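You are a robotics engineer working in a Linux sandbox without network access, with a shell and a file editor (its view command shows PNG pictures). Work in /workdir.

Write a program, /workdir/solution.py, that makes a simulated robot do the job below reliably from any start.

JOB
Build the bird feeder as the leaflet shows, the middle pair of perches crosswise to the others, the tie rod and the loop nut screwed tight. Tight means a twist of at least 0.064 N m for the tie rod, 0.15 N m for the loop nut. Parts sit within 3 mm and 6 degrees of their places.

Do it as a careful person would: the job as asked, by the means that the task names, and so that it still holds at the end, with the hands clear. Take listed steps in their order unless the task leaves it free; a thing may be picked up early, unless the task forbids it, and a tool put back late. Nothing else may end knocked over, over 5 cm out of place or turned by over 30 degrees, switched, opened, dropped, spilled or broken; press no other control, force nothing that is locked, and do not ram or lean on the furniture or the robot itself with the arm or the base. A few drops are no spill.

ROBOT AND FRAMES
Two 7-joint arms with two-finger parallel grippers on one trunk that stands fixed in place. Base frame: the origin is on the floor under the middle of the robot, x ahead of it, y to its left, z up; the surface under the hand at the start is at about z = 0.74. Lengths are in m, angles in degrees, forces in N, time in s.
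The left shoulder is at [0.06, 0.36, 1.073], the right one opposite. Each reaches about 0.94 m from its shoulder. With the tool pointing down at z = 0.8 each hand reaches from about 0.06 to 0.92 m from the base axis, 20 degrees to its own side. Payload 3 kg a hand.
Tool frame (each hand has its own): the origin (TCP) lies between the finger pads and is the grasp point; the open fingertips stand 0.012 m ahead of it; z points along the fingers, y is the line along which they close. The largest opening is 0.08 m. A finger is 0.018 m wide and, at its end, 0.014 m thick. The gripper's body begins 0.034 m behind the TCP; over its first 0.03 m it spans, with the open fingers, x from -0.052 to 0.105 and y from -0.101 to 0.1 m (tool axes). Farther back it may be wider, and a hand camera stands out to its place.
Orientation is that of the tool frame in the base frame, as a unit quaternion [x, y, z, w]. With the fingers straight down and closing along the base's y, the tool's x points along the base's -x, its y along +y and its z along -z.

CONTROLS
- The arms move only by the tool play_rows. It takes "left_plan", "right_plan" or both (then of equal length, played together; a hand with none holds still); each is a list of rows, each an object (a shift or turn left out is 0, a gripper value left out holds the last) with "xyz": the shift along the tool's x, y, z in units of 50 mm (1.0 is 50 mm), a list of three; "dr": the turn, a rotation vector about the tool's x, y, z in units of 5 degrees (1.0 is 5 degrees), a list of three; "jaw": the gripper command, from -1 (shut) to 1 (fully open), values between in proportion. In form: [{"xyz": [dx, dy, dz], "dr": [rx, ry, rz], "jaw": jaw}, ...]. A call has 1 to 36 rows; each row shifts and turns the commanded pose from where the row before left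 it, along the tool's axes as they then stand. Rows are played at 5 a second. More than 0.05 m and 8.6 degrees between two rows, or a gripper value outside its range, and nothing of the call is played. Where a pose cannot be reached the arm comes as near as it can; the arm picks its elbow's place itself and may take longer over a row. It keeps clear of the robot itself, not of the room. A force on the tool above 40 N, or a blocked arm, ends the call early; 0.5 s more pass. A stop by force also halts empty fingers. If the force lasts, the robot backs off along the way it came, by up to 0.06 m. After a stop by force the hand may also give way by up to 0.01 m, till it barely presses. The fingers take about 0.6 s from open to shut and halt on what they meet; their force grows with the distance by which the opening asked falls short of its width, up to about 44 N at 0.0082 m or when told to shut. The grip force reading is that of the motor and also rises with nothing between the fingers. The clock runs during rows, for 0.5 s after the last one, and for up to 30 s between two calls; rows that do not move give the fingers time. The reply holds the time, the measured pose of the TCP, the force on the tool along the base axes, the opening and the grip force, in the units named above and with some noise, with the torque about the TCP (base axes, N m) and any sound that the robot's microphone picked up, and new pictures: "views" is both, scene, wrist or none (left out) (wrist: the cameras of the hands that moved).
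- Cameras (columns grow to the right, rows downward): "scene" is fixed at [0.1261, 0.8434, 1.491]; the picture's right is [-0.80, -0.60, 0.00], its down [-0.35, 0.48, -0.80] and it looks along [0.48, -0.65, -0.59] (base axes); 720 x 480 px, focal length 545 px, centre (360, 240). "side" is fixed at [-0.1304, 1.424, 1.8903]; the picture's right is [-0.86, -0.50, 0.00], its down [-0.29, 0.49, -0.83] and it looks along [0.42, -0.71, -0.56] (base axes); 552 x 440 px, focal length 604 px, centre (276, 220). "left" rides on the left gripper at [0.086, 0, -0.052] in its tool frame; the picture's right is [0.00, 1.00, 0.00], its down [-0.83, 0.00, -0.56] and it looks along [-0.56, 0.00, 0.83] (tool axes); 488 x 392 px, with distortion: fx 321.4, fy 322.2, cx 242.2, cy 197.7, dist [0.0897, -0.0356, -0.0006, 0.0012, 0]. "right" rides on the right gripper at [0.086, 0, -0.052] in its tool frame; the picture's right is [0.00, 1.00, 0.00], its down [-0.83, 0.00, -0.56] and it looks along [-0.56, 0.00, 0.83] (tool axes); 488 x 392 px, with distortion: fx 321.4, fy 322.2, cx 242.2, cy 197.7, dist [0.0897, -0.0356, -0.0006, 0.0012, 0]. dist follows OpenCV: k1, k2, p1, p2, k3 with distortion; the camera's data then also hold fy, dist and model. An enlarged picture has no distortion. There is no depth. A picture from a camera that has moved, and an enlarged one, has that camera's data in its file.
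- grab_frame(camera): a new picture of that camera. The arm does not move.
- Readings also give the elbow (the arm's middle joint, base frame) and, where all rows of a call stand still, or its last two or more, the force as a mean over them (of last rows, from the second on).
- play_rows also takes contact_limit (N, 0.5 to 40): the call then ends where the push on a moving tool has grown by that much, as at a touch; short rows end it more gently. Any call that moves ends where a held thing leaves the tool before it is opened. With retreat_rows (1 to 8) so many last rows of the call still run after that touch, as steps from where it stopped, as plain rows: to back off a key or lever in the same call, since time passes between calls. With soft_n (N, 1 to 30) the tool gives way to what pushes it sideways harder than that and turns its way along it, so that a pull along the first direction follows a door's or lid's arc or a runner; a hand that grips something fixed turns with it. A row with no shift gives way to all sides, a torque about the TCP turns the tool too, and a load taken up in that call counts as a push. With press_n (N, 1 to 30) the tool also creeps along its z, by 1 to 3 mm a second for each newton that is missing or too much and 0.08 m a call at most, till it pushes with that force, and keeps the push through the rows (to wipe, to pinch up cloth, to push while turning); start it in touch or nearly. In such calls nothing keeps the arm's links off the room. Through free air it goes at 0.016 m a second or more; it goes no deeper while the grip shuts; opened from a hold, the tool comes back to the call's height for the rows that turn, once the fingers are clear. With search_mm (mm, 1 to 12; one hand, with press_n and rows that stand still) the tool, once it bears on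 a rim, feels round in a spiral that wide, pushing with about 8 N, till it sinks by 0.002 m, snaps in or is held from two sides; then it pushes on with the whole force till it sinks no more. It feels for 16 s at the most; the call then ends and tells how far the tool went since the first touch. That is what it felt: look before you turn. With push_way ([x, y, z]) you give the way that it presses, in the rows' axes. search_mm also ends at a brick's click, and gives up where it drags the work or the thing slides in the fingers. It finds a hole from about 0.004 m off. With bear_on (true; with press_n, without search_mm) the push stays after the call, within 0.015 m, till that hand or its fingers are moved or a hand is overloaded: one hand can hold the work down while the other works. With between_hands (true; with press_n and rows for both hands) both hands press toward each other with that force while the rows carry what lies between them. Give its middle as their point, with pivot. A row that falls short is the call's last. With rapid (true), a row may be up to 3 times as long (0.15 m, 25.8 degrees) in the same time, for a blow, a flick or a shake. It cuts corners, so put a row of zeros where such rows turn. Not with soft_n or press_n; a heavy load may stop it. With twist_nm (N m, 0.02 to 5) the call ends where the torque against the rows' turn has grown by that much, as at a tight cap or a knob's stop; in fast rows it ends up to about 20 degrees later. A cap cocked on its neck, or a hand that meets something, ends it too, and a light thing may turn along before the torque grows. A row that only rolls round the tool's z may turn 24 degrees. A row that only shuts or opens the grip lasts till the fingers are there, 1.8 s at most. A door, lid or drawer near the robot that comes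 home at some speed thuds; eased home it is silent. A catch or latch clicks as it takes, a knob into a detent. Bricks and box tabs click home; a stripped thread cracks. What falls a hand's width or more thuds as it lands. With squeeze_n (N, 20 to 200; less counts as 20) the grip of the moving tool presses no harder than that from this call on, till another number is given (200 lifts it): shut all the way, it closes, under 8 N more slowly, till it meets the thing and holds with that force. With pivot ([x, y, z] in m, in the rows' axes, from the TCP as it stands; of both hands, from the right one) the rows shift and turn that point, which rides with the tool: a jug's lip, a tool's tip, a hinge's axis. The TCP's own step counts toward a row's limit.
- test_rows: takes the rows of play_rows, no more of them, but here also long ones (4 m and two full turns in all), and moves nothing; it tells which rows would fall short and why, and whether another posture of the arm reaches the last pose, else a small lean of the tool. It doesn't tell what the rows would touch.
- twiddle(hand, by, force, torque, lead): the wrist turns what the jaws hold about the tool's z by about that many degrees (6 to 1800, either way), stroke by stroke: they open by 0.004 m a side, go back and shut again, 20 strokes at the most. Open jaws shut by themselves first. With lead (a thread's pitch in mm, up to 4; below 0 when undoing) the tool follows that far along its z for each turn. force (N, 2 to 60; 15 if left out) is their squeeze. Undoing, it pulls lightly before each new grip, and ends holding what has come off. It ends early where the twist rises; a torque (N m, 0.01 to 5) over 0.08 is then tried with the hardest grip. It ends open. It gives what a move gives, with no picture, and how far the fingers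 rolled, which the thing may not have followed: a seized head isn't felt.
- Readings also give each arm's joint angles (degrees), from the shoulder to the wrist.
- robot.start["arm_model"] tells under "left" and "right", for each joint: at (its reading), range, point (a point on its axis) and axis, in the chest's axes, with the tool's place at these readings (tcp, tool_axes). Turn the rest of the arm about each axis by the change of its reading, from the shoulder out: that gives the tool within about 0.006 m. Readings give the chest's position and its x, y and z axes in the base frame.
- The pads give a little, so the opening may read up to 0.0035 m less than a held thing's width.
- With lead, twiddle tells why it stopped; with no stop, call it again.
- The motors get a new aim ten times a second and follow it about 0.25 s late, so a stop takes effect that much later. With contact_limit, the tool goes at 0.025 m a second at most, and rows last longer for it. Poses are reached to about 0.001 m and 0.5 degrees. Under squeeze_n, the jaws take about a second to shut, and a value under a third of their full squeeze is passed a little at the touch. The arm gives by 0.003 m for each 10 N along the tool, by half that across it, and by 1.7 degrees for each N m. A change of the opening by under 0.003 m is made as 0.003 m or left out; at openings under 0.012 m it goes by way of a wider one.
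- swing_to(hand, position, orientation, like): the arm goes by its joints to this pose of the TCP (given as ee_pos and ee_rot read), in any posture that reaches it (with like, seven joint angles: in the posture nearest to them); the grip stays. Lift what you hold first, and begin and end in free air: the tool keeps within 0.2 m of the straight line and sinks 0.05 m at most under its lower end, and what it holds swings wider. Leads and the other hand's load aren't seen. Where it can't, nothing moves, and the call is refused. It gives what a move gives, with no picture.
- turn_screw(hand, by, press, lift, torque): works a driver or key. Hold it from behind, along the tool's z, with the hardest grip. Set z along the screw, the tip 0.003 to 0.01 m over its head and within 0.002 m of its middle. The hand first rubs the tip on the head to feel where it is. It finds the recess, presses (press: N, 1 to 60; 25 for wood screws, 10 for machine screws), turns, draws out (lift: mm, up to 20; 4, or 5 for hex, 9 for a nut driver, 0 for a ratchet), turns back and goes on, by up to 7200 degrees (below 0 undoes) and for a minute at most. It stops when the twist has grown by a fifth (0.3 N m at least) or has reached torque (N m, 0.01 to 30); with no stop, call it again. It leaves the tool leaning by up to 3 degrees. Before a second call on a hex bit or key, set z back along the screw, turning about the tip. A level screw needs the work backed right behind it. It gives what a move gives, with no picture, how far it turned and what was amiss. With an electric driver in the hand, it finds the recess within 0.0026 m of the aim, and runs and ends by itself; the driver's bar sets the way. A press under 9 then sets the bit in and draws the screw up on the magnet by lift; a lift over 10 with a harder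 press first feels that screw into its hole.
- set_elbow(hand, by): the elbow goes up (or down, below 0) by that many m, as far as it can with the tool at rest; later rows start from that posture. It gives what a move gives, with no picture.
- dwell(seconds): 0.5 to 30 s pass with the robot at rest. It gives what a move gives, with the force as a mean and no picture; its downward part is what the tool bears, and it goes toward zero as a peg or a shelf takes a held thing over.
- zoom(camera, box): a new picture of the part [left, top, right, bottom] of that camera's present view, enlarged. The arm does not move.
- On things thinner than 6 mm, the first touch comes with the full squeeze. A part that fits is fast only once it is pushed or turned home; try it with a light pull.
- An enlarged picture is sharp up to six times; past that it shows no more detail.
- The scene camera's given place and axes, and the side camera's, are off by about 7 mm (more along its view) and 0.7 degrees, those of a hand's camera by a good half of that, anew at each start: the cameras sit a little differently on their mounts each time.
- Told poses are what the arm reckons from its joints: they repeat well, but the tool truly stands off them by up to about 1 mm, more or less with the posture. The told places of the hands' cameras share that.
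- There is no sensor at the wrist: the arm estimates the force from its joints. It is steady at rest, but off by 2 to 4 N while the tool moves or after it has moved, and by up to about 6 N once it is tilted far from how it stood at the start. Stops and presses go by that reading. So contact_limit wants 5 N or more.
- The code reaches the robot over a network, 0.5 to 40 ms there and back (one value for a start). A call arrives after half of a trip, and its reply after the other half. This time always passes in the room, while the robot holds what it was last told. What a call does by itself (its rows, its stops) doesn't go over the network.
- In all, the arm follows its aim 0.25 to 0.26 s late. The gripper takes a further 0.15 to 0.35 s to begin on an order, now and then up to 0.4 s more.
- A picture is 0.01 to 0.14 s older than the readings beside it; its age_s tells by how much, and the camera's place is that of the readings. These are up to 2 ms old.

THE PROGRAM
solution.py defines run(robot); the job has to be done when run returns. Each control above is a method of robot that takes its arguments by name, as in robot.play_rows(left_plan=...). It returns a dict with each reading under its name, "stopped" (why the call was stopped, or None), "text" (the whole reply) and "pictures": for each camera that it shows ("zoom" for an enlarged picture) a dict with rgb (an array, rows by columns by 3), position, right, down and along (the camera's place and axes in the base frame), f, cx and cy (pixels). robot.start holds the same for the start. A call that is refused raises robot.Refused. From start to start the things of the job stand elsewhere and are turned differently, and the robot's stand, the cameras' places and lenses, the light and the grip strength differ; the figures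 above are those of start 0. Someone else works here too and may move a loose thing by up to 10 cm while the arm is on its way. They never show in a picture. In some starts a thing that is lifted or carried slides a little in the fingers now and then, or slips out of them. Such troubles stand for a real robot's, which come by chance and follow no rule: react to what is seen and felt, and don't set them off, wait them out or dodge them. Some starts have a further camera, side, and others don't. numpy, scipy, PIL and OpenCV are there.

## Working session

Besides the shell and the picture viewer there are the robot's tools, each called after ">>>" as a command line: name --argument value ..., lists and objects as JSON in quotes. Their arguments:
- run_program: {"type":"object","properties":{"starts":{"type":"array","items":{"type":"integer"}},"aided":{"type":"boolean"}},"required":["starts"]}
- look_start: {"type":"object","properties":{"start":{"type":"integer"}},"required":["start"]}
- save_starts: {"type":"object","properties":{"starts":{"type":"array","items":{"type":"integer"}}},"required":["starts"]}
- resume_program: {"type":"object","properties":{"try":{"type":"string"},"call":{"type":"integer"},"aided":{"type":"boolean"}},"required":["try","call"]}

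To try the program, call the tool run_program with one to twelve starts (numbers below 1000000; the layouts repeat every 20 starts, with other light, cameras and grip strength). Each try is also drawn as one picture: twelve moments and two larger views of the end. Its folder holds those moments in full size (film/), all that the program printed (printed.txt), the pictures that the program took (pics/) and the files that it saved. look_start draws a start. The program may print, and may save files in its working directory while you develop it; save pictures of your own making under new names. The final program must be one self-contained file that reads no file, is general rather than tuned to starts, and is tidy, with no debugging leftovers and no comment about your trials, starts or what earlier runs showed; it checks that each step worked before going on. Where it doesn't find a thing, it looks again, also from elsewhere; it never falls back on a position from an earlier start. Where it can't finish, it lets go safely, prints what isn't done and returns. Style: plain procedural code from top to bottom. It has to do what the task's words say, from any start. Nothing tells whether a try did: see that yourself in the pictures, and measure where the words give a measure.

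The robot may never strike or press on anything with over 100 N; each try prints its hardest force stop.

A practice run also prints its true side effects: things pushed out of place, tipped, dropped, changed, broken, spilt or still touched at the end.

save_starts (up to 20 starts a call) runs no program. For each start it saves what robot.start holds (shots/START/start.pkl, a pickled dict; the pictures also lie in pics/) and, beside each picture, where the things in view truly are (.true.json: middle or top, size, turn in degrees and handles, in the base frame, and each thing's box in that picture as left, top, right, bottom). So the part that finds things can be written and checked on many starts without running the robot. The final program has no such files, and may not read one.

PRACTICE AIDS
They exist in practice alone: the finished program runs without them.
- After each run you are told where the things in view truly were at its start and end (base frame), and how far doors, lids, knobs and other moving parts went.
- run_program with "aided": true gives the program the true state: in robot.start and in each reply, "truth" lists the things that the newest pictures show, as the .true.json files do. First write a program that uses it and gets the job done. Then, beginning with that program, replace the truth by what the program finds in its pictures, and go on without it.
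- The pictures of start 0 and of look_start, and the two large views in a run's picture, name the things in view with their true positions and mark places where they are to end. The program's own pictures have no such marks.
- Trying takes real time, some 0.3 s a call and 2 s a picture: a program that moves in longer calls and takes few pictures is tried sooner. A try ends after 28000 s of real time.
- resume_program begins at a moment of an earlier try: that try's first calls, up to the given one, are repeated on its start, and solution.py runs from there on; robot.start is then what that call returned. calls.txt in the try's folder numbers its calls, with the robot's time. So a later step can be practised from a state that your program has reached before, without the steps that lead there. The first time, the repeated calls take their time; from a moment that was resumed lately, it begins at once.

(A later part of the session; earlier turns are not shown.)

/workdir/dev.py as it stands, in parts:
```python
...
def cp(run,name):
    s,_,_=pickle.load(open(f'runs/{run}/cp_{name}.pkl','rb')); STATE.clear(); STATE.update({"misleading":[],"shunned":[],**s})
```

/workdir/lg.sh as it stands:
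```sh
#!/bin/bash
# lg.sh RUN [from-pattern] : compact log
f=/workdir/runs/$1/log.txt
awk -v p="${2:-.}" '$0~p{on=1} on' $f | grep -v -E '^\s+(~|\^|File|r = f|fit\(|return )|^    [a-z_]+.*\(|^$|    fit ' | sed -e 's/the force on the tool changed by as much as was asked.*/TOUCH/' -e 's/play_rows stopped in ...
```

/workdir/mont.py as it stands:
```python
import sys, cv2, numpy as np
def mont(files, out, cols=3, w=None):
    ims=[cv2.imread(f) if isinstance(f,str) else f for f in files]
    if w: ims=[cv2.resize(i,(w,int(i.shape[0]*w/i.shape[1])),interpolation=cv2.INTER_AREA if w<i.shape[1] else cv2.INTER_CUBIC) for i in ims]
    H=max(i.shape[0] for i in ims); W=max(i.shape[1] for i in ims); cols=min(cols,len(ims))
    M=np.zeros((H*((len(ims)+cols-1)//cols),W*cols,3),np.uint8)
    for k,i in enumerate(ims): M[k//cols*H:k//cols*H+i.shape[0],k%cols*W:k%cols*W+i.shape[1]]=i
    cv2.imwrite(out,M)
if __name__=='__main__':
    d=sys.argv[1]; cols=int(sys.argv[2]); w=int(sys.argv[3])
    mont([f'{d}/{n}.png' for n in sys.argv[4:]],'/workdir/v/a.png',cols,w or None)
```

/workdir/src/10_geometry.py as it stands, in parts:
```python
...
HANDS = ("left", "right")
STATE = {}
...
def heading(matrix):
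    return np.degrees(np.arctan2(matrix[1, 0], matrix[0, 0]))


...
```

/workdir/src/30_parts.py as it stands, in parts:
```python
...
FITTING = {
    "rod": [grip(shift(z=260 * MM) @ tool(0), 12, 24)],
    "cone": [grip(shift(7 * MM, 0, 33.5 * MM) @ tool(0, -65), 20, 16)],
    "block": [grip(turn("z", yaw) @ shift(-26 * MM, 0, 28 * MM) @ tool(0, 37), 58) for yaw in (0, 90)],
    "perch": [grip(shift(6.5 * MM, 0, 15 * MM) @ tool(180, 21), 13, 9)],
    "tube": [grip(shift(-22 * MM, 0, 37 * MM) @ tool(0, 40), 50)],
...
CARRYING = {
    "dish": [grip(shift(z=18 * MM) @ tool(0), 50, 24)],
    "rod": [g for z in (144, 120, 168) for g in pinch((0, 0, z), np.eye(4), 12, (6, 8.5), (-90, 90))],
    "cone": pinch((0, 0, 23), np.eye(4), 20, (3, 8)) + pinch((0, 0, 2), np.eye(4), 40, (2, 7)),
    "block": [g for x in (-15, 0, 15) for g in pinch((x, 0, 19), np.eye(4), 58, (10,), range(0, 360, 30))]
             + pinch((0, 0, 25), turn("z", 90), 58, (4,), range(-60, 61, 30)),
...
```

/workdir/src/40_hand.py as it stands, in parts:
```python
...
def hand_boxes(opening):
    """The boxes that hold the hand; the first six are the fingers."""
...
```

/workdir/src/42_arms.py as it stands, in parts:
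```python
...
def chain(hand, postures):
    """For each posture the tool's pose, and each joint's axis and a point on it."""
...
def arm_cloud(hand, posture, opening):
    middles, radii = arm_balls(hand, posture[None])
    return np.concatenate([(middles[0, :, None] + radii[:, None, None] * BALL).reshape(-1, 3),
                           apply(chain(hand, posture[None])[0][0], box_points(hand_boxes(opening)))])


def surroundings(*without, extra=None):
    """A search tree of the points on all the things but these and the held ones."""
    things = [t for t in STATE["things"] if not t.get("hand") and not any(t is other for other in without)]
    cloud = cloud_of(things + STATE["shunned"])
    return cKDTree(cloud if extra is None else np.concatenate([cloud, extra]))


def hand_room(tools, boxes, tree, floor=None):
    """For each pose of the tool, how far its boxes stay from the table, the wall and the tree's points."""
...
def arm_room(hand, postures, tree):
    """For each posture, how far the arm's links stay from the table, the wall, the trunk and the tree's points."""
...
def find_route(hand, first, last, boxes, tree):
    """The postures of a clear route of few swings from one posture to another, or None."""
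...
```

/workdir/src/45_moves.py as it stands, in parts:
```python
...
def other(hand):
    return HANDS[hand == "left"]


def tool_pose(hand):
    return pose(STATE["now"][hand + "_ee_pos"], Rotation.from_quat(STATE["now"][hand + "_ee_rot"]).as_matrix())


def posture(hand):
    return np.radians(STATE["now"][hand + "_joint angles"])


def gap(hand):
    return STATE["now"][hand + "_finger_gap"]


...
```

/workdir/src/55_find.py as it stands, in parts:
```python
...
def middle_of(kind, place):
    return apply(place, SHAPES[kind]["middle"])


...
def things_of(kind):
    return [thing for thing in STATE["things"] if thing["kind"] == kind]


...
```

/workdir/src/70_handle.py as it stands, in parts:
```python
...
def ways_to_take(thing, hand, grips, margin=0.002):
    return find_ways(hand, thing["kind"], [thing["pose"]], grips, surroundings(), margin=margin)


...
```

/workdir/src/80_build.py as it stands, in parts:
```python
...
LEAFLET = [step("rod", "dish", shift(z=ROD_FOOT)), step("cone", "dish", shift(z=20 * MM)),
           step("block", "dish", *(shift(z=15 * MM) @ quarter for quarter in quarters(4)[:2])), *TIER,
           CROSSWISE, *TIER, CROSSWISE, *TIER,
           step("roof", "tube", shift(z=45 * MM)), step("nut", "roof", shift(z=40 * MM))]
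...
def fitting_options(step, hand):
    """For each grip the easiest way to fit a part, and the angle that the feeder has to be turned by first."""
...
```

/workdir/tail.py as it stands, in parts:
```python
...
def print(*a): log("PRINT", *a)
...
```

```bash
cd /workdir && cat src/42_arms.py src/40_hand.py; cat t30.py
```

```text
# ---------------------------------------------------------------- the arms' kinematics and their room to move

FAR = 0.025         # clearances are counted up to this
RANDOM = np.random.default_rng(0)
BALL = unit(RANDOM.normal(size=(70, 3)))


def set_up_arms(start):
    chest = pose(start["chest position"], Rotation.from_matrix(np.array(start["chest axes"]).T).as_matrix())
    for hand in HANDS:
        model = start["arm_model"][hand]
        limits = np.radians(model["range"]) + np.radians([5, -5])
        limits[5, 0] = max(limits[5, 0], 0.0)
        STATE["arm", hand] = {
            "at": np.radians(model["at"]), "limits": limits, "points": apply(chest, model["point"]),
            "axes": unit(np.array(model["axis"]) @ chest[:3, :3].T),
            "tool": chest @ pose(model["tcp"], Rotation.from_matrix(np.array(model["tool_axes"]).T).as_matrix())}


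def chain(hand, postures):
    """For each posture the tool's pose, and each joint's axis and a point on it."""
    arm = STATE["arm", hand]
    frames = np.tile(np.eye(4), (len(postures), 1, 1))
    axes, points = np.zeros((2, len(postures), 7, 3))
    for k, (axis, point) in enumerate(zip(arm["axes"], arm["points"])):
        axes[:, k], points[:, k] = frames[:, :3, :3] @ axis, frames[:, :3, :3] @ point + frames[:, :3, 3]
        angle, cross = (postures[:, k] - arm["at"][k])[:, None, None], np.cross(np.eye(3), axis)
        step = np.tile(np.eye(4), (len(postures), 1, 1))
        step[:, :3, :3] += np.sin(angle) * cross + (1 - np.cos(angle)) * (cross @ cross)
        step[:, :3, 3] = point - step[:, :3, :3] @ point
        frames = frames @ step
    return frames @ arm["tool"], axes, points


def strain(hand, postures):
    """How near each joint is to the ends of its range, from -1 to 1."""
    limits = STATE["arm", hand]["limits"]
    return (postures - limits.mean(1)) / (np.ptp(limits, axis=1) / 2)


def awkwardness(hand, postures):
    relative = strain(hand, postures)
    return np.sum(relative ** 6, -1) + 0.6 * relative[..., 2] ** 2 + 0.6 * relative[..., 0] ** 2


def solve(hand, targets, seeds, easing=0):
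    """Postures near the seeds that reach the targets, eased away from the joints' ends, and which of them do."""
    postures, limits = np.array(seeds), STATE["arm", hand]["limits"]
    for count in range(easing + 14):
        tools, axes, points = chain(hand, postures)
        error = np.hstack([targets[:, :3, 3] - tools[:, :3, 3],
                           0.3 * rotation_vector(targets[:, :3, :3] @ tools[:, :3, :3].transpose(0, 2, 1))])
        reached = np.abs(error).max(1) < 2e-4
        if count >= easing and reached.all():
            break
        motion = np.concatenate([np.cross(axes, tools[:, None, :3, 3] - points), 0.3 * axes], 2)
        relative = strain(hand, postures)
        pull = -(0.5 * relative ** 5 + [0.1, 0, 0.1, 0, 0.03, 0, 0] * relative) * (count < easing)
        free = motion * np.where(np.abs(relative) > 0.999, 0.1, 1.0)[..., None]
        wanted = error - np.einsum("nji,nj->ni", motion, pull)
        step = pull + (free @ np.linalg.solve(motion.transpose(0, 2, 1) @ free + 1e-4 * np.eye(6), wanted[..., None]))[..., 0]
        step *= np.minimum(1, 0.5 / np.maximum(np.abs(step).max(1, keepdims=True), 1e-9))
        postures = np.clip(postures + step, *limits.T)
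    return postures, reached


def arm_balls(hand, postures):
    """The middles and radii of balls that hold the arm's links."""
    tools, axes, points = chain(hand, postures)
    wrist, across, flange = points[:, 4], axes[:, 5], -tools[:, :3, 2]
    forearm = axes[:, 4] * np.sign(np.sum(axes[:, 4] * (points[:, 3] - wrist), 1, keepdims=True))
    middles = [(points[:, 1] + points[:, 2]) / 2, points[:, 2], points[:, 3], points[:, 6] + 0.06 * flange,
               points[:, 6] + 0.12 * flange, wrist + 0.06 * across, wrist - 0.06 * across,
               wrist + 0.11 * forearm + 0.05 * across, wrist + 0.11 * forearm - 0.05 * across,
               *(wrist + length * forearm for length in (0, 0.2, 0.28, 0.36))]
    return np.stack(middles, 1), np.array([0.08, 0.08, 0.08, 0.05, 0.05] + [0.06] * 5 + [0.07] * 3)


def cloud_of(things):
    return np.concatenate([np.zeros((1, 3))] + [apply(t["pose"], SHAPES[t["kind"]]["cloud"]) for t in things])


def arm_cloud(hand, posture, opening):
    middles, radii = arm_balls(hand, posture[None])
    return np.concatenate([(middles[0, :, None] + radii[:, None, None] * BALL).reshape(-1, 3),
                           apply(chain(hand, posture[None])[0][0], box_points(hand_boxes(opening)))])


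def surroundings(*without, extra=None):
    """A search tree of the points on all the things but these and the held ones."""
    things = [t for t in STATE["things"] if not t.get("hand") and not any(t is other for other in without)]
    cloud = cloud_of(things + STATE["shunned"])
    return cKDTree(cloud if extra is None else np.concatenate([cloud, extra]))


def hand_room(tools, boxes, tree, floor=None):
    """For each pose of the tool, how far its boxes stay from the table, the wall and the tree's points."""
    room = np.full(len(tools), FAR)
    for place, half in boxes:
        frames = tools @ place
        extent = np.abs(frames[:, :3, :3]) @ half
        room = np.minimum.reduce([room, frames[:, 2, 3] - extent[:, 2] - (floor or STATE["floor"]),
                                  STATE["wall"] - frames[:, 0, 3] - extent[:, 0]])
    for place, half in boxes:
        frames, reach = tools @ place, np.linalg.norm(half) + FAR
        near = (room > 0) & np.isfinite(tree.query(frames[:, :3, 3], distance_upper_bound=reach)[0])
        for k in np.flatnonzero(near):
            points = tree.data[tree.query_ball_point(frames[k, :3, 3], reach + 1e-6, return_sorted=False)]
            outside = np.maximum(np.abs((points - frames[k, :3, 3]) @ frames[k, :3, :3]) - half, 0)
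            room[k] = min(room[k], np.sqrt(np.einsum("ij,ij->i", outside, outside).min()))
    return room


def arm_room(hand, postures, tree):
    """For each posture, how far the arm's links stay from the table, the wall, the trunk and the tree's points."""
    middles, radii = arm_balls(hand, postures)
    trunk = np.linalg.norm(np.maximum(np.abs(middles[..., :2]) - (0.11, 0.17), 0), axis=-1)
    nearest = tree.query(middles, distance_upper_bound=radii.max() + FAR)[0]
    room = np.minimum.reduce([nearest, trunk, middles[..., 2] - min(STATE["floor"], 0.95), STATE["wall"] - middles[..., 0]]) - radii
    return np.minimum(room.min(1), FAR)


def reach_paths(hand, paths, tree):
    """For each path of tool poses the arm's best first posture for going along it, and a cost (inf: no way)."""
    paths = np.array(paths)
    arm = STATE["arm", hand]
    seeds = np.radians([(0, 0, 0, 110, 0, 80, -45), (0, 0, 0, 110, 0, 80, 70), (0, 0, 0, 110, 0, 80, -160),
                        (0, 10, 50, 110, -70, 80, -45), (0, 10, -50, 110, 70, 80, -45),
                        (0, 10, 40, 110, 90, 70, -120), (0, 10, -40, 110, -90, 70, 30)])
    targets = np.repeat(paths, len(seeds), axis=0)
    postures = np.tile(seeds, (len(paths), 1))
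    wrist = targets[:, -1, :3, 3] - 0.2 * targets[:, -1, :3, 2] - arm["points"][0]
    postures[:, 0] = arm["axes"][0, 2] * np.arctan2(wrist[:, 1], wrist[:, 0]) - 0.7 * postures[:, 2]
    costs = np.where(np.linalg.norm(wrist, axis=1) < 0.82, 0.0, np.inf)
    for k in reversed(range(paths.shape[1])):
        live = np.flatnonzero(np.isfinite(costs))
        if len(live):
            postures[live], reached = solve(hand, targets[live, k], postures[live], 26 * (k == paths.shape[1] - 1))
            room = arm_room(hand, postures[live], tree)
            cost = awkwardness(hand, postures[live]) + (1 - room / FAR)
            costs[live] = np.maximum(costs[live], np.where(reached & (room > 0.007), cost, np.inf))
    best = np.arange(len(paths)) * len(seeds) + costs.reshape(len(paths), -1).argmin(1)
    return postures[best], costs[best]


def workable(hand, paths, boxes, tree, margin=0.003, most=60):
    """The paths along which the hand keeps a margin and the arm can go, as (cost, number, first posture)."""
    paths = np.array(paths)
    room = np.full(len(paths), FAR)
    for k in reversed(range(paths.shape[1])):
        live = room >= margin
        room[live] = np.minimum(room[live], hand_room(paths[live, k], boxes, tree))
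    numbers = np.flatnonzero(room >= margin)
    if len(numbers) > most:
        numbers = numbers[np.linspace(0, len(numbers) - 1, most).astype(int)]
    if not len(numbers):
        return []
    postures, costs = reach_paths(hand, paths[numbers], tree)
    costs += 0.004 / (room[numbers] + 0.001)
    return [(costs[k], numbers[k], postures[k]) for k in np.argsort(costs) if np.isfinite(costs[k])]


def swing_is_clear(hand, first, last, boxes, tree):
    """Whether the straight way by the joints keeps clear, or at least as clear as its ends are."""
    if any(name == hand and min(np.abs(np.r_[first - a, last - b]).max(), np.abs(np.r_[first - b, last - a]).max()) < 0.5
           for name, a, b in STATE["refused"]):
        return False
    shares = np.linspace(0, 1, 6 + int(np.abs(last - first).max() / 0.035))
    postures = first + shares[:, None] * (last - first)
    tools = chain(hand, postures)[0]
    line = tools[0, :3, 3] + shares[:, None] * (tools[-1, :3, 3] - tools[0, :3, 3])
    if (np.linalg.norm(tools[:, :3, 3] - line, axis=1).max() > 0.17
            or tools[:, 2, 3].min() < tools[[0, -1], 2, 3].min() - 0.04):
        return False
    gone = np.cumsum(np.r_[0, np.linalg.norm(np.diff(tools[:, :3, 3], axis=0), axis=1)])
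    for measure, wanted in ((lambda: arm_room(hand, postures, tree), 0.01), (lambda: hand_room(tools, boxes, tree), 0.02)):
        room = measure()
        least = np.minimum(room[0] + 0.15 * gone, room[-1] + 0.15 * (gone[-1] - gone)) - 0.001
        if np.any(room < np.minimum(least, wanted)):
            return False
    return True


def waypoints(hand, first, last, count):
    """Postures to go by: with the tool drawn up, back or in from the ends of a way, or so many picked at random."""
    ends = np.array([first, last, (first + last) / 2])
    tools = chain(hand, ends)[0]
    inward = unit((STATE["arm", hand]["points"][0] - tools[:, :3, 3]) * (1, 1, 0))
    picks = [(k, rise * UP + pull * inward[k] - back * tools[k, :3, 2]) for k in range(3) for rise, pull, back in
             ((0.08, 0, 0), (0.2, 0, 0), (0.33, 0, 0), (0.1, 0.12, 0), (0.28, 0.12, 0), (0, 0, 0.08), (0, 0, 0.18))]
    if count:
        picks = [(k % 3, RANDOM.uniform((-0.2, -0.2, 0), (0.2, 0.2, 0.4)) * RANDOM.uniform(0.3, 1)) for k in range(count)]
    postures, reached = solve(hand, np.array([shift(*offset) @ tools[k] for k, offset in picks]),
                              [ends[k] for k, _ in picks], 5)
    nudged = ends[np.arange(count) % 2] + RANDOM.normal(0, 0.25, (count, 7))
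    return np.vstack([postures[reached], np.clip(nudged, *STATE["arm", hand]["limits"].T)]
                     + [STATE["home", hand]] * (count == 10))


def find_route(hand, first, last, boxes, tree):
    """The postures of a clear route of few swings from one posture to another, or None."""
    if swing_is_clear(hand, first, last, boxes, tree):
        return [last]
    nodes, verdicts = [first, last], {(0, 1): False}
    for count in (0, 10, 20, 30, 40, 60, 60):
        postures = waypoints(hand, first, last, count)
        nodes += list(postures[(arm_room(hand, postures, tree) > 0.01)
                               & (hand_room(chain(hand, postures)[0], boxes, tree) > 0.015)])
        lengths = np.abs(np.array(nodes)[:, None] - np.array(nodes)).max(2) ** 1.2 + 0.8
        for pair in verdicts:
            lengths[pair] = lengths[pair[::-1]] = lengths[pair] * verdicts[pair]
        for _ in range(40 + 3 * len(nodes)):
            before = dijkstra(lengths, indices=1, return_predecessors=True)[1]
            if before[0] < 0:
                break
            route = [0]
            while route[-1] != 1:
                route.append(before[route[-1]])
            for pair in map(tuple, np.sort(np.column_stack([route[:-1], route[1:]]))):
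                if pair not in verdicts:
                    verdicts[pair] = swing_is_clear(hand, nodes[pair[0]], nodes[pair[1]], boxes, tree)
                if not verdicts[pair]:
                    lengths[pair] = lengths[pair[::-1]] = 0
                    break
            else:
                return [nodes[k] for k in route[1:]]
    return None


# ---------------------------------------------------------------- the hand's own shape (tool frame)

CAMERA = shift(0.086, 0, -0.052) @ turn("y", -34) @ turn("z", 90)


def block_of(x, y, z, frame=np.eye(4)):
    """A box as the pose of its middle and its half sizes."""
    limits = np.array([x, y, z]) * MM
    return frame @ shift(*limits.mean(1)), np.ptp(limits, axis=1) / 2


def hand_boxes(opening):
    """The boxes that hold the hand; the first six are the fingers."""
    half = opening / 2 / MM
    fingers = [block_of((-width, width), (side * half, side * (half + thickness)), z) for side in (1, -1)
               for width, thickness, z in ((7.5, 14, (-8, 9.5)), (8, 20, (-17, -8)), (10, 26, (-34, -17)))]
    return fingers + [block_of((-21, 21), (-101, 101), (-100, -34)),
                      block_of((-52, -20), (-20, 20), (-80, -45)),
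                      block_of((20, 80), (-8, 8), (-100, -62)),
                      block_of((-44, 44), (-44, 44), (-150, -100)),
                      block_of((0, 85), (-85, 85), (-152, -112)),
                      block_of((-13, 13), (-12.5, 12.5), (-27, -4), CAMERA)]


def box_triangles(boxes):
    return np.concatenate([apply(place, UNIT_BOX * half) for place, half in boxes])


def box_points(boxes):
    """Points on the faces of some boxes."""
    points = []
    for place, half in boxes:
        grid = np.stack(np.meshgrid(*(np.linspace(-1, 1, 2 + int(size / 0.004)) for size in half)), -1).reshape(-1, 3)
        points.append(apply(place, grid[np.abs(grid).max(1) == 1] * half))
    return np.concatenate(points)


def part_box(kind, place):
    corners = SHAPES[kind]["corners"]
    return place @ shift(*SHAPES[kind]["middle"]), np.ptp(corners, axis=0) / 2


UNIT_BOX = make_shape([box((-1, 1), (-1, 1), (-1, 1))])["triangles"] / MM


exec(open('dev.py').read())
cp('025_start11','h1'); st=LEAFLET[4]; thing=held_by('left'); hand='left'
print(np.degrees(posture(hand)).round(0), tool_pose(hand)[:3,3], tool_pose(hand)[:3,2], len(STATE['refused']))
ways=ways_to_fit(st,hand,[present_grip(thing)],0.0005)
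for w in ways:
    goal=w['posture']; T=chain(hand,goal[None])[0]
    boxes = hand_boxes(gap(hand)) + [part_box(thing["kind"], thing["hold"])]; idle='right'
    tree = surroundings(extra=arm_cloud(idle, posture(idle), gap(idle)))
    print(w['cost'],np.degrees(goal).round(0),T[0,:3,3],T[0,:3,2],'arm',arm_room(hand,goal[None],tree),'hand',hand_room(T,boxes,tree))
    STATE['refused']=[]
    for k in range(3):
        t=time.time(); r=find_route(hand,posture(hand),goal,boxes,tree); print('route',r and np.degrees(r).round(0).tolist(),round(time.time()-t,1))
```

```bash
cd /workdir && cat > t41.py <<'E'
exec(open('dev.py').read())
cp('028_start34','h2'); st=LEAFLET[10]; STATE['troubles']=[]
for t in STATE['things']: print(t['kind'],middle_of(t['kind'],t['pose']).round(3),round(heading(t['pose'])),t.get('built',''))
thing=[t for t in things_of('block') if not t.get('built')][0]
for hand in HANDS:
  print(hand,np.degrees(posture(hand)).round(0), tool_pose(hand)[:3,3],len(STATE['refused']))
  print(' fits',[(round(w['cost'],2),w['angle']) for w in fitting_options(st,hand)])
  ways=ways_to_take(thing,hand,FITTING['block']); print(' carrying',len(ways_to_take(thing,hand,CARRYING['block'],.0005)))
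  for w in ways:
    goal=w['posture']; T=chain(hand,goal[None])[0]
    boxes = hand_boxes(w['grip']['opening']); idle=other(hand)
    tree = surroundings(extra=arm_cloud(idle, STATE['home',idle], gap(idle)))
    print(round(w['cost'],2),np.degrees(goal).round(0),T[0,:3,3],T[0,:3,2],'arm',arm_room(hand,goal[None],tree),'hand',hand_room(T,boxes,tree))
    STATE['refused']=[]
    for k in range(2):
        t=time.time(); r=find_route(hand,posture(hand),goal,boxes,tree); print('route',r and np.degrees(r).round(0).tolist(),round(time.time()-t,1))
print(np.degrees(STATE['home','left']))
E
python3 t41.py
```

```text
leaflet [0.77  0.339 0.873] 2 
rack [ 0.507 -0.211  0.77 ] 98 
dish [0.41  0.112 0.75 ] -142 True
perch [ 0.451 -0.017  0.745] -158 
tube [0.299 0.277 0.766] 39 
roof [ 0.315 -0.105  0.76 ] 30 
perch [ 0.496 -0.204  0.758] -173 
tube [ 0.528 -0.675  0.765] 0 
nut [ 0.319 -0.23   0.749] 100 
rod [0.409 0.112 0.897] -142 True
cone [0.41  0.112 0.776] -142 True
block [0.41  0.112 0.774] -52 True
perch [0.372 0.16  0.768] 128 True
perch [0.447 0.064 0.768] -52 True
tube [0.41  0.111 0.814] -52 True
block [0.41  0.111 0.852] 38 True
perch [0.362 0.073 0.846] -142 True
perch [0.458 0.149 0.845] 38 True
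tube [0.411 0.111 0.891] 38 True
block [0.253 0.003 0.759] -66 
left [ 121.  -45.  -71.  158.  -58.   36. -172.] [ 0.2533 -0.0071  0.9735] 0
 fits [(np.float64(1.01), 0), (np.float64(0.65), 0)]
 carrying 12
2.48 [ -54.   65.   75.  167. -139.   42.   72.] [0.2352 0.0432 0.8472] [ 0.245  -0.5483 -0.7996] arm [0.0214] hand [0.025]
route None 3.4
route None 6.9
right [-13. -41. -20. 139. -13.  80. -26.] [ 0.3306 -0.5799  1.17  ] 0
 fits [(np.float64(0.77), 0), (np.float64(0.52), 0)]
 carrying 8
[-12.8543 -41.5143 -19.9698 139.4941 -13.2646  80.5253 -25.8232]
```

```bash
cd /workdir && cat >> t41.py <<'E'
hand='left'; w=ways_to_take(thing,hand,FITTING['block'])[0]; goal=w['posture']; boxes=hand_boxes(w['grip']['opening'])
tree = surroundings(extra=arm_cloud('right', STATE['home','right'], gap('right')))
for a,b in ((posture(hand),STATE['home',hand]),(STATE['home',hand],goal)):
    for k in range(3):
        t=time.time(); r=find_route(hand,a,b,boxes,tree); print('route',r and np.degrees(r).round(0).tolist(),round(time.time()-t,1))
E
python3 t41.py | tail -6; cat src/60_look.py
```

```text
route [[54.0, -30.0, -30.0, 95.0, -17.0, 101.0, -110.0], [-13.0, -42.0, -20.0, 139.0, -13.0, 81.0, -26.0]] 0.0
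route [[54.0, -30.0, -30.0, 95.0, -17.0, 101.0, -110.0], [-13.0, -42.0, -20.0, 139.0, -13.0, 81.0, -26.0]] 0.0
route [[54.0, -30.0, -30.0, 95.0, -17.0, 101.0, -110.0], [-13.0, -42.0, -20.0, 139.0, -13.0, 81.0, -26.0]] 0.0
route None 4.5
route None 5.4
route None 4.6
# ---------------------------------------------------------------- looking with the hand cameras

SEEN = 0.33         # the share of a thing's edges that a picture has to show
CLEARLY = 0.48      # the same for a built part that another one is lined up by


def hand_screens(hand, place, count=None):
    """The triangles of the first of a hand's boxes, a little enlarged, with the tool at a pose."""
    boxes = [(frame, half + (2 * MM, 0, 3 * MM)) for frame, half in hand_boxes(gap(hand))[:count]]
    return apply(place, box_triangles(boxes))


def view_from(hand, place):
    """What a hand's camera takes in with the tool at a pose, without a picture."""
    focal, centre, size = STATE["lens", hand]
    screens = np.concatenate([hand_screens(hand, place, 6), hand_screens(other(hand), tool_pose(other(hand)))])
    return {"pose": place @ CAMERA @ STATE["mount", hand], "f": focal, "centre": centre, "size": size, "hand": hand,
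            "screens": screens}


def photograph(robot, hand, points=None):
    """A view without distortion from a hand's camera: of all that it sees, or enlarged round some points."""
    view = view_from(hand, tool_pose(hand))
    size = view["size"]
    middle, half = size / 2, size / 2
    if points is not None:
        pixels = project(view, points)[0]
        low, high = np.clip(pixels.min(0), 0, size), np.clip(pixels.max(0), 0, size)
        half = size / 2 * np.clip(np.max((high - low + 24) / size) * 1.15, 0.22, 1.0)
        middle = np.clip((low + high) / 2, half, size - half)
    picture = robot.zoom(camera=hand, box=np.r_[middle - half, middle + half].tolist())["pictures"]["zoom"]
    axes = Rotation.from_matrix(np.array([picture["right"], picture["down"], picture["along"]]).T).as_matrix()
    told = pose(picture["position"], axes)
    view.update(rgb=picture["rgb"], f=picture["f"], centre=np.array([picture["cx"], picture["cy"]]) - 0.5,
                size=np.array(picture["rgb"].shape[1::-1]), told=told, pose=told @ STATE["mount", hand])
    return view


def corners_of(things):
    return np.concatenate([apply(thing["pose"], SHAPES[thing["kind"]]["corners"]) for thing in things])


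def joined(things, frame):
    """The shapes of some things as one, in a frame."""
    parts = [(SHAPES[thing["kind"]], inverse(frame) @ thing["pose"]) for thing in things]
    return {"triangles": np.concatenate([apply(place, shape["triangles"]) for shape, place in parts]),
            "ends": np.concatenate([apply(place, shape["ends"]) for shape, place in parts]),
            "normals": np.concatenate([shape["normals"] @ place[:3, :3].T for shape, place in parts]),
            "crease": np.concatenate([shape["crease"] for shape, _ in parts])}


def measure(views, things, frame, spread, search):
    """The motion that takes some things, as one, to where the views show them, and the share of edges found.

    spread: how far (mm, degrees) they may be off along and about the frame's axes. search: in mm.
    """
    others = triangles_of(t for t in STATE["things"] if not any(t is thing for thing in things))
    place, share = fit_edges(views, joined(things, frame), frame, np.multiply(spread, [MM] * 3 + [1] * 3), search * MM,
                             frame[:3, :3], others)
    return place @ inverse(frame), share


def share_shown(views, things):
    """The share of some things' edges that the views show just where the things are thought to be."""
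    return measure(views, things, things[0]["pose"], [0.01] * 6, 0)[1]


def move_things(things, motion):
    for thing in things:
        place = motion @ thing["pose"]
        thing["pose"] = pose(place[:3, 3], Rotation.from_matrix(place[:3, :3]).as_matrix())


def free_hands(point):
    """The empty hands, the one nearer to a point first."""
    return [hand for hand in (HANDS if point[1] > 0 else HANDS[::-1]) if not held_by(hand)]


def facing(point, distance, tilt, yaw):
    """A pose of the tool in which its camera faces a point."""
    return shift(*point) @ tool(yaw, tilt) @ shift(*-(CAMERA @ (0, 0, distance, 1))[:3])


def look_at(robot, hands, point, distances, tilts, yaws=range(0, 360, 30), away_from=()):
    """Brings a camera to face a point with nothing high in between, unlike some earlier views; gives its hand."""
    tools = [facing(point, distance, tilt, yaw) for distance in distances for tilt in tilts for yaw in yaws]
    tree = surroundings()
    choices = []
    for hand in hands:
        for cost, number, goal in workable(hand, [[place] for place in tools], hand_boxes(gap(hand)), tree, 0.02):
            eye = (tools[number] @ CAMERA)[:3, 3]
            sight = np.linspace(point + 0.07 * unit(eye - point), eye, 20)
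            cost += 2 * (tree.query(sight)[0].min() < 0.02)
            cost += sum(4 * (unit(eye - point) @ unit(view["pose"][:3, 3] - point) > 0.88) for view in away_from)
            choices.append((0.5 * cost + 2 * detour(hand, goal) + 0.6 * hands.index(hand), hand, goal))
    for _, hand, goal in sorted(choices, key=lambda choice: choice[0])[:4]:
        try:
            travel(robot, hand, goal)
            return hand
        except Hitch as hitch:
            print("Looking from elsewhere:", hitch)
    raise Hitch("no camera can be brought to look there")


def watching_postures(thing, place):
    """Postures from which the free hand's camera sees a held part over its place from the side, the best first."""
    holder, hand = thing["hand"], other(thing["hand"])
    options = [(distance, tilt, side * angle, roll) for distance in (0.26, 0.36, 0.48) for tilt in (16, 27, 38)
               for side in (1, -1) for angle in range(45, 136, 15) for roll in (0, 60, -60, 180)]
    tools = [facing(place[:3, 3], distance, tilt, heading(place) + 180 + angle) @ CAMERA @ turn("z", roll)
             @ inverse(CAMERA) for distance, tilt, angle, roll in options]
    arm = arm_cloud(holder, posture(holder), gap(holder))
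    tree = surroundings(extra=np.concatenate([arm + offset - 0.015 * UP for offset in 0.04 * BALL[:8]]))
    over = shift(z=0.018) @ place
    screens = np.concatenate([triangles_of(t for t in STATE["things"] if t is not thing),
                              hand_screens(holder, over @ inverse(thing["hold"]))])
    probes, links, choices = apply(over, SHAPES[thing["kind"]]["cloud"]), cKDTree(arm), []
    for cost, number, goal in workable(hand, [[each] for each in tools], hand_boxes(gap(hand)), tree, 0.02, 200):
        view, (distance, _, angle, _) = view_from(hand, tools[number]), options[number]
        shown = 1 - hidden(view, probes, screens).mean()
        if shown > 0.4 and links.query(np.linspace(place[:3, 3], view["pose"][:3, 3])[25:])[0].min() > 0.025:
            choices.append((0.3 * cost + detour(hand, goal) + distance + abs(abs(angle) - 80) / 90 - 3 * shown, goal))
    return [goal for _, goal in sorted(choices, key=lambda choice: choice[0])]


def post_watcher(robot, thing, place):
    """Brings the free hand's camera to watch a held part go into its place; gives that hand, or None."""
    hand = other(thing["hand"])
    for goal in watching_postures(thing, place)[:3]:
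        try:
            swing_there(robot, hand, goal)
            return hand
        except Hitch as hitch:
            print("Watching from elsewhere:", hitch)
    return None


def view_on(robot, hand, support, points):
    """A view of some points, set right by where it shows a built part, if it does."""
    view = photograph(robot, hand, points)
    motion, share = measure([view], [support], support["pose"], (3, 3, 3, 0.3, 0.3, 0.5), 8)
    if share > CLEARLY:
        view["pose"] = inverse(motion) @ view["pose"]
    return view


def sweep(robot, offset=(0.0, 0.0)):
    """Wide views of the whole table."""
    views = []
    for hand in free_hands((0, 1)):
        side = 1 if hand == "left" else -1
        set_opening(robot, hand, 0.079)
        for x, y in ((0.68, 0.14), (0.68, 0.42), (0.38, 0.46), (0.38, 0.14)):
            try:
                look_at(robot, [hand], np.array([x + offset[0], side * (y + offset[1]), TABLE]), (0.5,), (-28, -14),
                        range(0, 360, 45))
                views.append(photograph(robot, hand))
            except Hitch as hitch:
                print("A view is left out:", hitch)
    return views


def calibrate(hand, views, dish):
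    """Finds how the camera sits on its mount, and where the dish is, from views of the dish; tells if they agree."""
    prior = np.diag(1 / np.r_[0.003, 0.003, 0.007, np.radians([0.3] * 3), 0.02, 0.02, 0.0005, np.radians([0.05, 0.05, 5])])
    amounts, guess = np.zeros(12), dish["pose"]
    for size in (0.008, 0.002):
        rows, values = [prior], [-prior @ amounts]
        for view in views:
            place, share = fit_edges([view], SHAPES["dish"], dish["pose"], (size, size, 1.3 * size, 1, 1, 3), 1.7 * size)
            if share < 0.5:
                continue
            matrix = edge_equations(view, place, *edge_samples(view, SHAPES["dish"], place), 1.8)[0]
            spread = np.linalg.inv(matrix.T @ matrix + np.eye(6)) + np.diag(np.r_[[0.0004] * 3, [0.002] * 3] ** 2)
            weights = np.linalg.cholesky(np.linalg.inv(spread)).T
            axes, lever = view["pose"][:3, :3], np.cross(np.eye(3), place[:3, 3] - view["pose"][:3, 3])
            rows.append(weights @ np.block([[-axes, lever @ axes, np.eye(3), np.zeros((3, 3))],
                                            [np.zeros((3, 3)), -axes, np.zeros((3, 3)), np.eye(3)]]))
            values.append(weights @ np.r_[place[:3, 3] - dish["pose"][:3, 3],
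                                          rotation_vector(place[:3, :3] @ dish["pose"][:3, :3].T)])
        matrix, offsets = np.vstack(rows), np.concatenate(values)
        change = np.linalg.lstsq(matrix, offsets, rcond=None)[0]
        amounts = amounts + change
        STATE["mount", hand] = twist(amounts[:6])
        dish["pose"] = pose(guess[:3, 3] + amounts[6:9], twist(amounts[6:])[:3, :3] @ guess[:3, :3])
        for view in views:
            view["pose"] = view["told"] @ STATE["mount", hand]
    return len(rows) > 3 and np.abs(matrix @ change - offsets).max() < 6


def level(place):
    """The pose of a thing that stands upright on the table."""
    return shift(*place[:2, 3], TABLE) @ turn("z", heading(place))


def calibrate_on_dish(robot, hand):
    for _ in range(3):
        dish = find(robot, "dish")[0]
        STATE["mount", hand], dish["pose"], views = np.eye(4), level(dish["pose"]), []
        for yaw, tilt, distance in ((0, -30, 0.33), (90, -5, 0.19), (180, -34, 0.2), (270, -5, 0.19), (0, 10, 0.17)):
            try:
                look_at(robot, [hand], dish["pose"][:3, 3] + 0.02 * UP, (distance, distance + 0.06), (tilt, tilt - 15),
                        (yaw - 30, yaw, yaw + 30))
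                views.append(photograph(robot, hand, corners_of([dish])))
            except Hitch as hitch:
                print("A view is left out:", hitch)
        if calibrate(hand, views, dish):
            dish["pose"] = level(dish["pose"])
            return
        STATE["mount", hand] = np.eye(4)
        forget(dish)
    raise Hitch(f"the {hand} camera's views of the dish don't agree")


def search(robot, offset=(0.0, 0.0)):
    """Looks over the whole table for the loose parts, and whether the tie rod is in its stand."""
    views = sweep(robot, offset)
    for rod in [rod for rod in things_of("rod") if rod.get("standing")]:
        if measure(views, [rod], rod["pose"], (1, 1, 1, 2, 2, 0.01), 12)[1] < 0.45:
            forget(rod)
    for view in views:
        update_things(view)


def find(robot, kind):
    """The loose things of a kind; if none is known, the table is searched, from other places each time."""
    for offset in ((0.0, 0.0), (-0.08, 0.1), (0.08, -0.1), None):
        things = [thing for thing in things_of(kind) if not thing.get("built")]
        if things:
            return things
        if offset:
            search(robot, offset)
    raise Hitch(f"no {kind} is to be seen")


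def tell_ends_apart(robot, hand, rod):
    """Finds which way round the tie rod lies, by the lengths of its two threads."""
    views = [photograph(robot, hand, apply(rod["pose"], [(0, 0, z - 0.02), (0, 0, z + 0.02)])) for z in (0.01, 0.28)]
    middle, fits = shift(*SHAPES["rod"]["middle"]), []
    for guess in (rod["pose"], rod["pose"] @ middle @ turn("x", 180) @ inverse(middle)):
        rod["pose"] = guess
        motion, share = measure(views, [rod], guess @ middle, (2, 2, 4, 1, 1, 0.01), 6)
        fits.append((share, motion @ guess))
    rod["pose"], rod["rivals"] = max(fits, key=lambda fit: fit[0])[1], []


def look_closely(robot, thing):
    """Looks anew, from near by, at what lies where a loose thing was seen."""
    middle = middle_of(thing["kind"], thing["pose"])
    distance = 0.19 + 1.2 * SHAPES[thing["kind"]]["radius"]
    hand = look_at(robot, free_hands(middle), middle, (distance, distance + 0.05), (-20, -5),
                   away_from=STATE["misleading"][-2:])
    set_opening(robot, hand, 0.079)
    view = photograph(robot, hand)
    for near in loose_things():
        if np.linalg.norm(middle_of(near["kind"], near["pose"]) - middle) < 0.025:
            forget(near)
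    update_things(view)
    nearby = [near for near in loose_things() if np.linalg.norm(middle_of(near["kind"], near["pose"]) - middle) < 0.06]
    for near in nearby:
        near["views"] = [view]
        if near["kind"] == "rod":
            tell_ends_apart(robot, hand, near)
    if not any(near["kind"] == thing["kind"] for near in nearby):
        update_things(photograph(robot, look_at(robot, [hand], middle, (0.42, 0.48), (-25, -10), away_from=[view])))


def survey(robot):
    """Finds the leaflet, the rack and the parts, from high over them all, and calibrates the cameras."""
    views = []
    for offset in ((0.0, 0.0), (0.07, -0.08), (-0.07, 0.08)):
        views += sweep(robot, offset)
        if not things_of("leaflet"):
            find_leaflet(views)
        if not things_of("rack"):
            find_rack(views)
        if things_of("leaflet") and things_of("rack"):
            break
    for view in views:
        update_things(view)
    STATE["floor"] = TABLE + 0.055
    for hand in HANDS[::-1]:
        calibrate_on_dish(robot, hand)
    max(things_of("dish"), key=lambda dish: dish["score"])["built"] = True
    for view in views:
        view["pose"] = view["told"] @ STATE["mount", view["hand"]]
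    for rack in things_of("rack"):
        rack["pose"] = level(fit_edges(views, SHAPES["rack"], rack["pose"], (0.01, 0.01, 0.001, 0.2, 0.2, 3), 0.012)[0])
        things_of("rod")[0]["pose"] = rack["pose"] @ shift(z=0.004)
    for thing in loose_things():
        forget(thing)
    for view in views:
        update_things(view)
    STATE["floor"] = TABLE + 0.0015
    likeliest = [thing for kind, number in NUMBERS.items()
                 for thing in sorted(things_of(kind), key=lambda thing: -thing["score"])[:number]]
    STATE["area"] = Delaunay([thing["pose"][:2, 3] for thing in likeliest if thing["score"] > 0.5 or thing.get("built")])


def begin(robot):
    STATE.clear()
    STATE.update(now=robot.start, things=[], shunned=[], misleading=[], troubles=[], refused=[], astray=False,
                 floor=TABLE + ROD_TOP + 0.02, wall=1.0)
    set_up_arms(robot.start)
    for hand, side in (("left", 1), ("right", -1)):
        picture = robot.start["pictures"][hand]
        STATE["lens", hand] = picture["f"], np.array([picture["cx"], picture["cy"]]), np.array(picture["rgb"].shape[1::-1])
        STATE["mount", hand] = np.eye(4)
        STATE["home", hand] = reach_paths(hand, [[shift(0.33, 0.58 * side, 1.17) @ tool(0)]], surroundings())[0][0]
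```

```bash
cd /workdir && ./lg.sh 028_start35 "STEP 1 cone" 190 | awk '/STEP 2/{exit} 1' | head -30; echo; ./lg.sh 028_start35 "STEP 4 perch" 190 | awk '/STEP 5/{exit} 1' | head -50
```

```text
[238s c127 v26] STEP 1 cone
[245s c130 v27]   looked cone [('cone', 0.82, 'err [ 0.5 -0.6  0.2] lean 0.0/0 yaw 0.5/-3.0')]
[250s c133 v28]   sharpen left cone err [ 0.3 -0.4  0.4] lean 0.4/0 yaw 106.0/-3.0
[255s c136 v28]   grasp left cone 0.0183
[258s c138 v29]   hold err [-0.2  0.1 -0.1] lean 0.6/0 yaw 106.0/-3.0
[265s c142 v30]   hold err [-0.1 -0.2 -0.7] lean 3.0/3 yaw -150.0/101.0
[265s c143 v31]   rod top [0.6112 0.0196 1.0401] axis [0.6113 0.0216]
[278s c154 v31]   descend True [  0.3   0.1 -21.8] [1.0, -0.1, 2.7]
[278s c154 v31] PRINT Fitting the cone: the cone has moved in the fingers, and leaves the arm no room.
[278s c154 v31] checkpoint h1 cpu 43 real 342
[291s c161 v33]   located err [-0.7  0.6  0. ] lean 0.0/0 yaw -28.7/61.0
[291s c162 v34]   hold err [0.1 0.1 0.2] lean 58.5/58 yaw 0.8/-100.0
[291s c163 v35]   hold err [ 0.  -0.   0.3] lean 58.5/58 yaw 0.8/-100.0
[306s c170 v35]   put down left
[306s c170 v35] PRINT Fitting the cone: the cone can't be fitted as it was held.
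[306s c170 v35] checkpoint h2 cpu 47 real 375
[316s c174 v37]   located err [ 0.3 -1.3  0. ] lean 0.0/0 yaw -29.1/61.0
[320s c177 v38]   looked cone [('cone', 0.76, 'err [ 0.2 -1.  -0.7] lean 0.0/0 yaw -0.8/-154.0')]
[326s c180 v39]   sharpen left cone err [-0.1 -1.1 -0.3] lean 0.3/0 yaw -45.0/-154.0
[333s c185 v39]   grasp left cone 0.0184
[335s c187 v40]   hold err [-0.2  0.  -0.3] lean 0.4/0 yaw -44.7/-153.0
[341s c191 v41]   hold err [ 0.4 -0.5 -0.5] lean 0.1/0 yaw -119.2/133.0
[341s c192 v42]   rod top [0.6116 0.0192 1.0404] axis [0.6123 0.0197]
[354s c203 v42]   descend True [  0.1   0.4 -22.2] [0.5, 0.0, 2.3]
[370s c210 v42]   descend True [-0.2  0.2  0.1] [-0.3, -0.9, 2.2]
[374s c214 v43]   seated True err [-0.8  0.6  1.9] lean 0.8/0 yaw -29.1/133.0
[374s c214 v43] checkpoint s2 cpu 57 real 451

[647s c382 v85] STEP 4 perch
[657s c387 v86]   looked perch [('perch', 0.55, 'err [-0.2 -0.4 -1.1] lean 13.1/13 yaw 60.7/60.0')]
[663s c392 v87]   feeder err [-0.2 -1.2  0. ] lean 0.0/0 yaw -148.6/-59.0
[676s c402 v88]   feeder err [-0.3 -1.1  0. ] lean 0.0/0 yaw -178.4/-89.0
[676s c402 v88]   turned 30 err [-0.3 -1.1  0. ] lean 0.0/0 yaw -178.4/-89.0
[683s c406 v89]   sharpen left perch err [-0.5 -1.1 -0.7] lean 14.3/13 yaw 60.5/60.0
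[693s c410 v89]   grasp left perch 0.0132
[695s c412 v90]   hold err [ 0.7  0.5 -1.2] lean 10.7/13 yaw 60.1/60.0
[704s c416 v90]   watcher right [0.3608 0.0812 0.8704] perch way 91
[706s c419 v92]   hold err [-0.5  1.1 -1. ] lean 0.3/3 yaw 91.2/91.0
[706s c419 v92]   support err [ 0.3 -0.1  0.1] lean 0.0/0 yaw 91.4/-89.0
[707s c422 v94]   hold err [-0.6 -0.3  0. ] lean 2.9/3 yaw 91.9/92.0
[707s c422 v94]   support err [ 0.2 -0.1  0. ] lean 0.0/0 yaw 91.4/-89.0
[708s c425 v96]   hold err [-0.3 -0.4  0.6] lean 0.5/1 yaw 91.4/91.0
[708s c425 v96]   support err [ 0.3 -0.4  0.1] lean 0.0/0 yaw 91.4/-89.0
[716s c432 v96]   descend True [0.2 0.2 0.3] [0.4, -0.7, 0.6]
[721s c437 v98]   seated True err [ 0.3 -0.6  0.1] lean 6.5/5 yaw 91.5/91.0
[721s c437 v98] checkpoint s5 cpu 113 real 825
```

```bash
cd /workdir && ./lg.sh 028_start38 "STEP 13 tube" 190 | awk '/STEP 14/{exit} 1' | head -60; echo; grep -B12 -A8 "doesn't go into" runs/028_start37/log.txt | cut -c1-170
```

```text
[1173s c743 v181] STEP 13 tube
[1183s c748 v182]   looked tube [('tube', 0.82, 'err [-0.2 -0.5  1.2] lean 90.2/90 yaw 61.3/-29.0')]
[1186s c751 v183]   sharpen left tube err [-0.2 -0.2  0.8] lean 90.4/90 yaw 135.2/-29.0
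[1194s c755 v183]   grasp left tube 0.0499
[1197s c757 v184]   hold err [-1.3 -0.2 -0.4] lean 89.7/90 yaw -67.3/-30.0
[1202s c761 v185]   hold err [ 0.   1.1 -0.4] lean 0.8/90 yaw -99.9/-104.0
[1202s c762 v186]   rod top [0.5135 0.0668 1.0403] axis [0.5135 0.0676]
[1203s c764 v186]   ! row 4 (left hand): TOUCH
[1204s c765 v186]   ! row 2 (left hand): TOUCH
[1206s c765 v186] PRINT Fitting the tube: the tube has met something on its way down.
[1206s c765 v186] checkpoint h4 cpu 173 real 1335
[1226s c771 v188]   located err [-0.3 -0.6  0. ] lean 0.0/0 yaw -100.2/80.0
[1226s c772 v189]   hold err [ 1.1  0.5 -1.5] lean 39.4/90 yaw -0.3/-1.0
[1235s c776 v190]   hold err [ 0.6  0.6 -0.6] lean 0.7/90 yaw 169.2/66.0
[1235s c777 v191]   rod top [0.5168 0.0689 1.0393] axis [0.5137 0.0684]
[1236s c779 v191]   ! row 4 (left hand): TOUCH
[1237s c780 v191]   ! row 2 (left hand): TOUCH
[1238s c780 v191] PRINT Fitting the tube: the tube has met something on its way down.
[1238s c780 v191] checkpoint h5 cpu 185 real 1389
[1258s c786 v193]   located err [ 0.  -0.6  0. ] lean 0.0/0 yaw -100.2/80.0
[1258s c787 v194]   hold err [ 0.2 -0.2 -1.8] lean 37.7/90 yaw -0.1/0.0
[1265s c791 v195]   hold err [ 0.8 -0.9 -0.2] lean 1.0/90 yaw -10.3/-112.0
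[1265s c792 v196]   rod top [0.512  0.0689 1.0406] axis [0.514  0.0684]
[1266s c794 v196]   ! row 4 (left hand): TOUCH
[1268s c795 v196]   ! row 2 (left hand): TOUCH
[1269s c795 v196] PRINT Fitting the tube: the tube has met something on its way down.
[1269s c795 v196] checkpoint h6 cpu 197 real 1443
[1289s c801 v198]   located err [-0.1 -0.7  0. ] lean 0.0/0 yaw -100.0/80.0
[1289s c802 v199]   hold err [ 0.4 -0.4 -0.9] lean 37.6/90 yaw 0.3/0.0
[1295s c806 v200]   hold err [-0.3 -0.4 -0.5] lean 0.2/90 yaw -100.2/107.0
[1295s c807 v201]   rod top [0.5139 0.0694 1.0409] axis [0.5139 0.0683]
[1296s c809 v201]   ! row 4 (left hand): TOUCH
[1298s c810 v201]   ! row 2 (left hand): TOUCH
[1299s c810 v201] PRINT Fitting the tube: the tube has met something on its way down.
[1299s c810 v201] checkpoint h7 cpu 208 real 1498
[1320s c816 v203]   located err [ 0.2 -0.9  0. ] lean 0.0/0 yaw -100.2/80.0
[1320s c817 v204]   hold err [ 0.3 -0.2 -0.6] lean 37.0/90 yaw 0.0/-1.0
[1328s c821 v205]   hold err [-0.1  0.5 -0.9] lean 1.3/90 yaw 169.5/6.0
[1328s c822 v206]   rod top [0.5164 0.0687 1.0395] axis [0.5142 0.0681]
[1329s c824 v206]   ! row 4 (left hand): TOUCH
[1331s c825 v206]   ! row 2 (left hand): TOUCH
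[1332s c825 v206] PRINT Fitting the tube: the tube has met something on its way down.
[1332s c825 v206] checkpoint h8 cpu 221 real 1558
[1352s c831 v208]   located err [-0.2 -1.2  0. ] lean 0.0/0 yaw -100.1/80.0
[1352s c832 v209]   hold err [ 0.6  0.1 -1.3] lean 34.6/90 yaw -0.3/0.0
[1359s c836 v210]   hold err [ 0.7 -0.  -0.4] lean 0.9/90 yaw -10.0/175.0
[1359s c837 v211]   rod top [0.512  0.0689 1.0406] axis [0.5138 0.0678]
[1360s c839 v211]   ! row 4 (left hand): TOUCH
[1362s c840 v211]   ! row 2 (left hand): TOUCH
[1363s c840 v211] PRINT Fitting the tube: the tube has met something on its way down.
[1363s c840 v211] checkpoint h9 cpu 233 real 1614
[1382s c846 v213]   located err [ 0.1 -0.7  0. ] lean 0.0/0 yaw -100.0/80.0
[1382s c847 v214]   hold err [ 0.6  0.4 -2.1] lean 34.1/90 yaw 0.1/0.0
[1382s c848 v215]   hold err [ 0.7  0.3 -2. ] lean 34.1/90 yaw -0.1/0.0
[1398s c855 v215]   put down left
[1398s c855 v215] PRINT Fitting the tube: the tube can't be fitted as it was held.
[1398s c855 v215] checkpoint h10 cpu 246 real 1672
[1415s c859 v217]   located err [ 0.4 -1.   0. ] lean 0.0/0 yaw -99.8/80.0
[1421s c862 v218]   looked tube [('tube', 0.9, 'err [0.2 0.6 1.7] lean 89.4/90 yaw 48.1/-134.0')]
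[1426s c866 v219]   feeder err [-0.5 -0.6  0. ] lean 0.0/0 yaw -99.7/80.0

[502s c296 v60]   support err [ 0.   0.9 -0.3] lean 0.0/0 yaw 83.8/84.0
[503s c298 v61]     fit block [61] 0.76 [-0.   0.4  0.7] [ 0.1  0.6 -0.1]
[503s c298 v61]     fit perch [61] 0.96 [ 0.1  0.  -1.2] [-0.1  0.3 -0.7]
[503s c298 v61]   hold err [-0.2 -0.3  1. ] lean 2.2/3 yaw -95.9/-96.0
[503s c298 v61]   support err [-0.4  0.9  0.4] lean 0.0/0 yaw 83.8/84.0
[504s c300 v62]     fit block [62] 0.76 [ 0.5 -0.2  0.7] [0.3 0.2 0.1]
[504s c300 v62]     fit perch [62] 0.84 [ 0.7 -0.2  0.5] [ 0.1  2.7 -0.5]
[504s c300 v62]   hold err [-0.7 -1.3  0.4] lean 2.1/1 yaw -96.4/-96.0
[504s c300 v62]   support err [-0.1  1.4  1.1] lean 0.0/0 yaw 83.9/84.0
[510s c307 v62]   ! play_rows stopped in row 3 (right hand): the force on the tool changed by as much as was asked; the  
[511s c308 v62]   ! play_rows stopped in row 3 (right hand): the force on the tool changed by as much as was asked; the  
[512s c308 v62]   descend False [ 0.1 -0.6  6.9] [0.4, 1.1, -0.4]
[512s c308 v62] PRINT Fitting the perch: the perch doesn't go into its seat.
[512s c308 v62] checkpoint h2 cpu 74 real 585
[531s c316 v64]   located err [ 0.6 -0.6  0. ] lean 0.0/0 yaw -6.3/84.0
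[531s c317 v65]     fit perch [65] 0.89 [-0.3 -0.3 -0.1] [ 0.1 -2.2  0. ]
[531s c317 v65]   hold err [ 0.1 -0.3  0.7] lean 18.9/19 yaw 179.9/-180.0
[544s c322 v65]   watcher left [ 0.6577 -0.0726  0.8712] perch way -96
[546s c324 v66]     fit block [66] 0.71 [ 1.4  0.3 -0.1] [0.1 0.1 0.4]
[546s c325 v67]     fit block [67] 0.66 [-0.9 -0.2 -0.7] [ 0.4 -0.1  0.1]
[546s c325 v67]     fit perch [66, 67] 0.69 [ 0.2 -0.2  0.2] [-0.1 -4.3  0.2]
```

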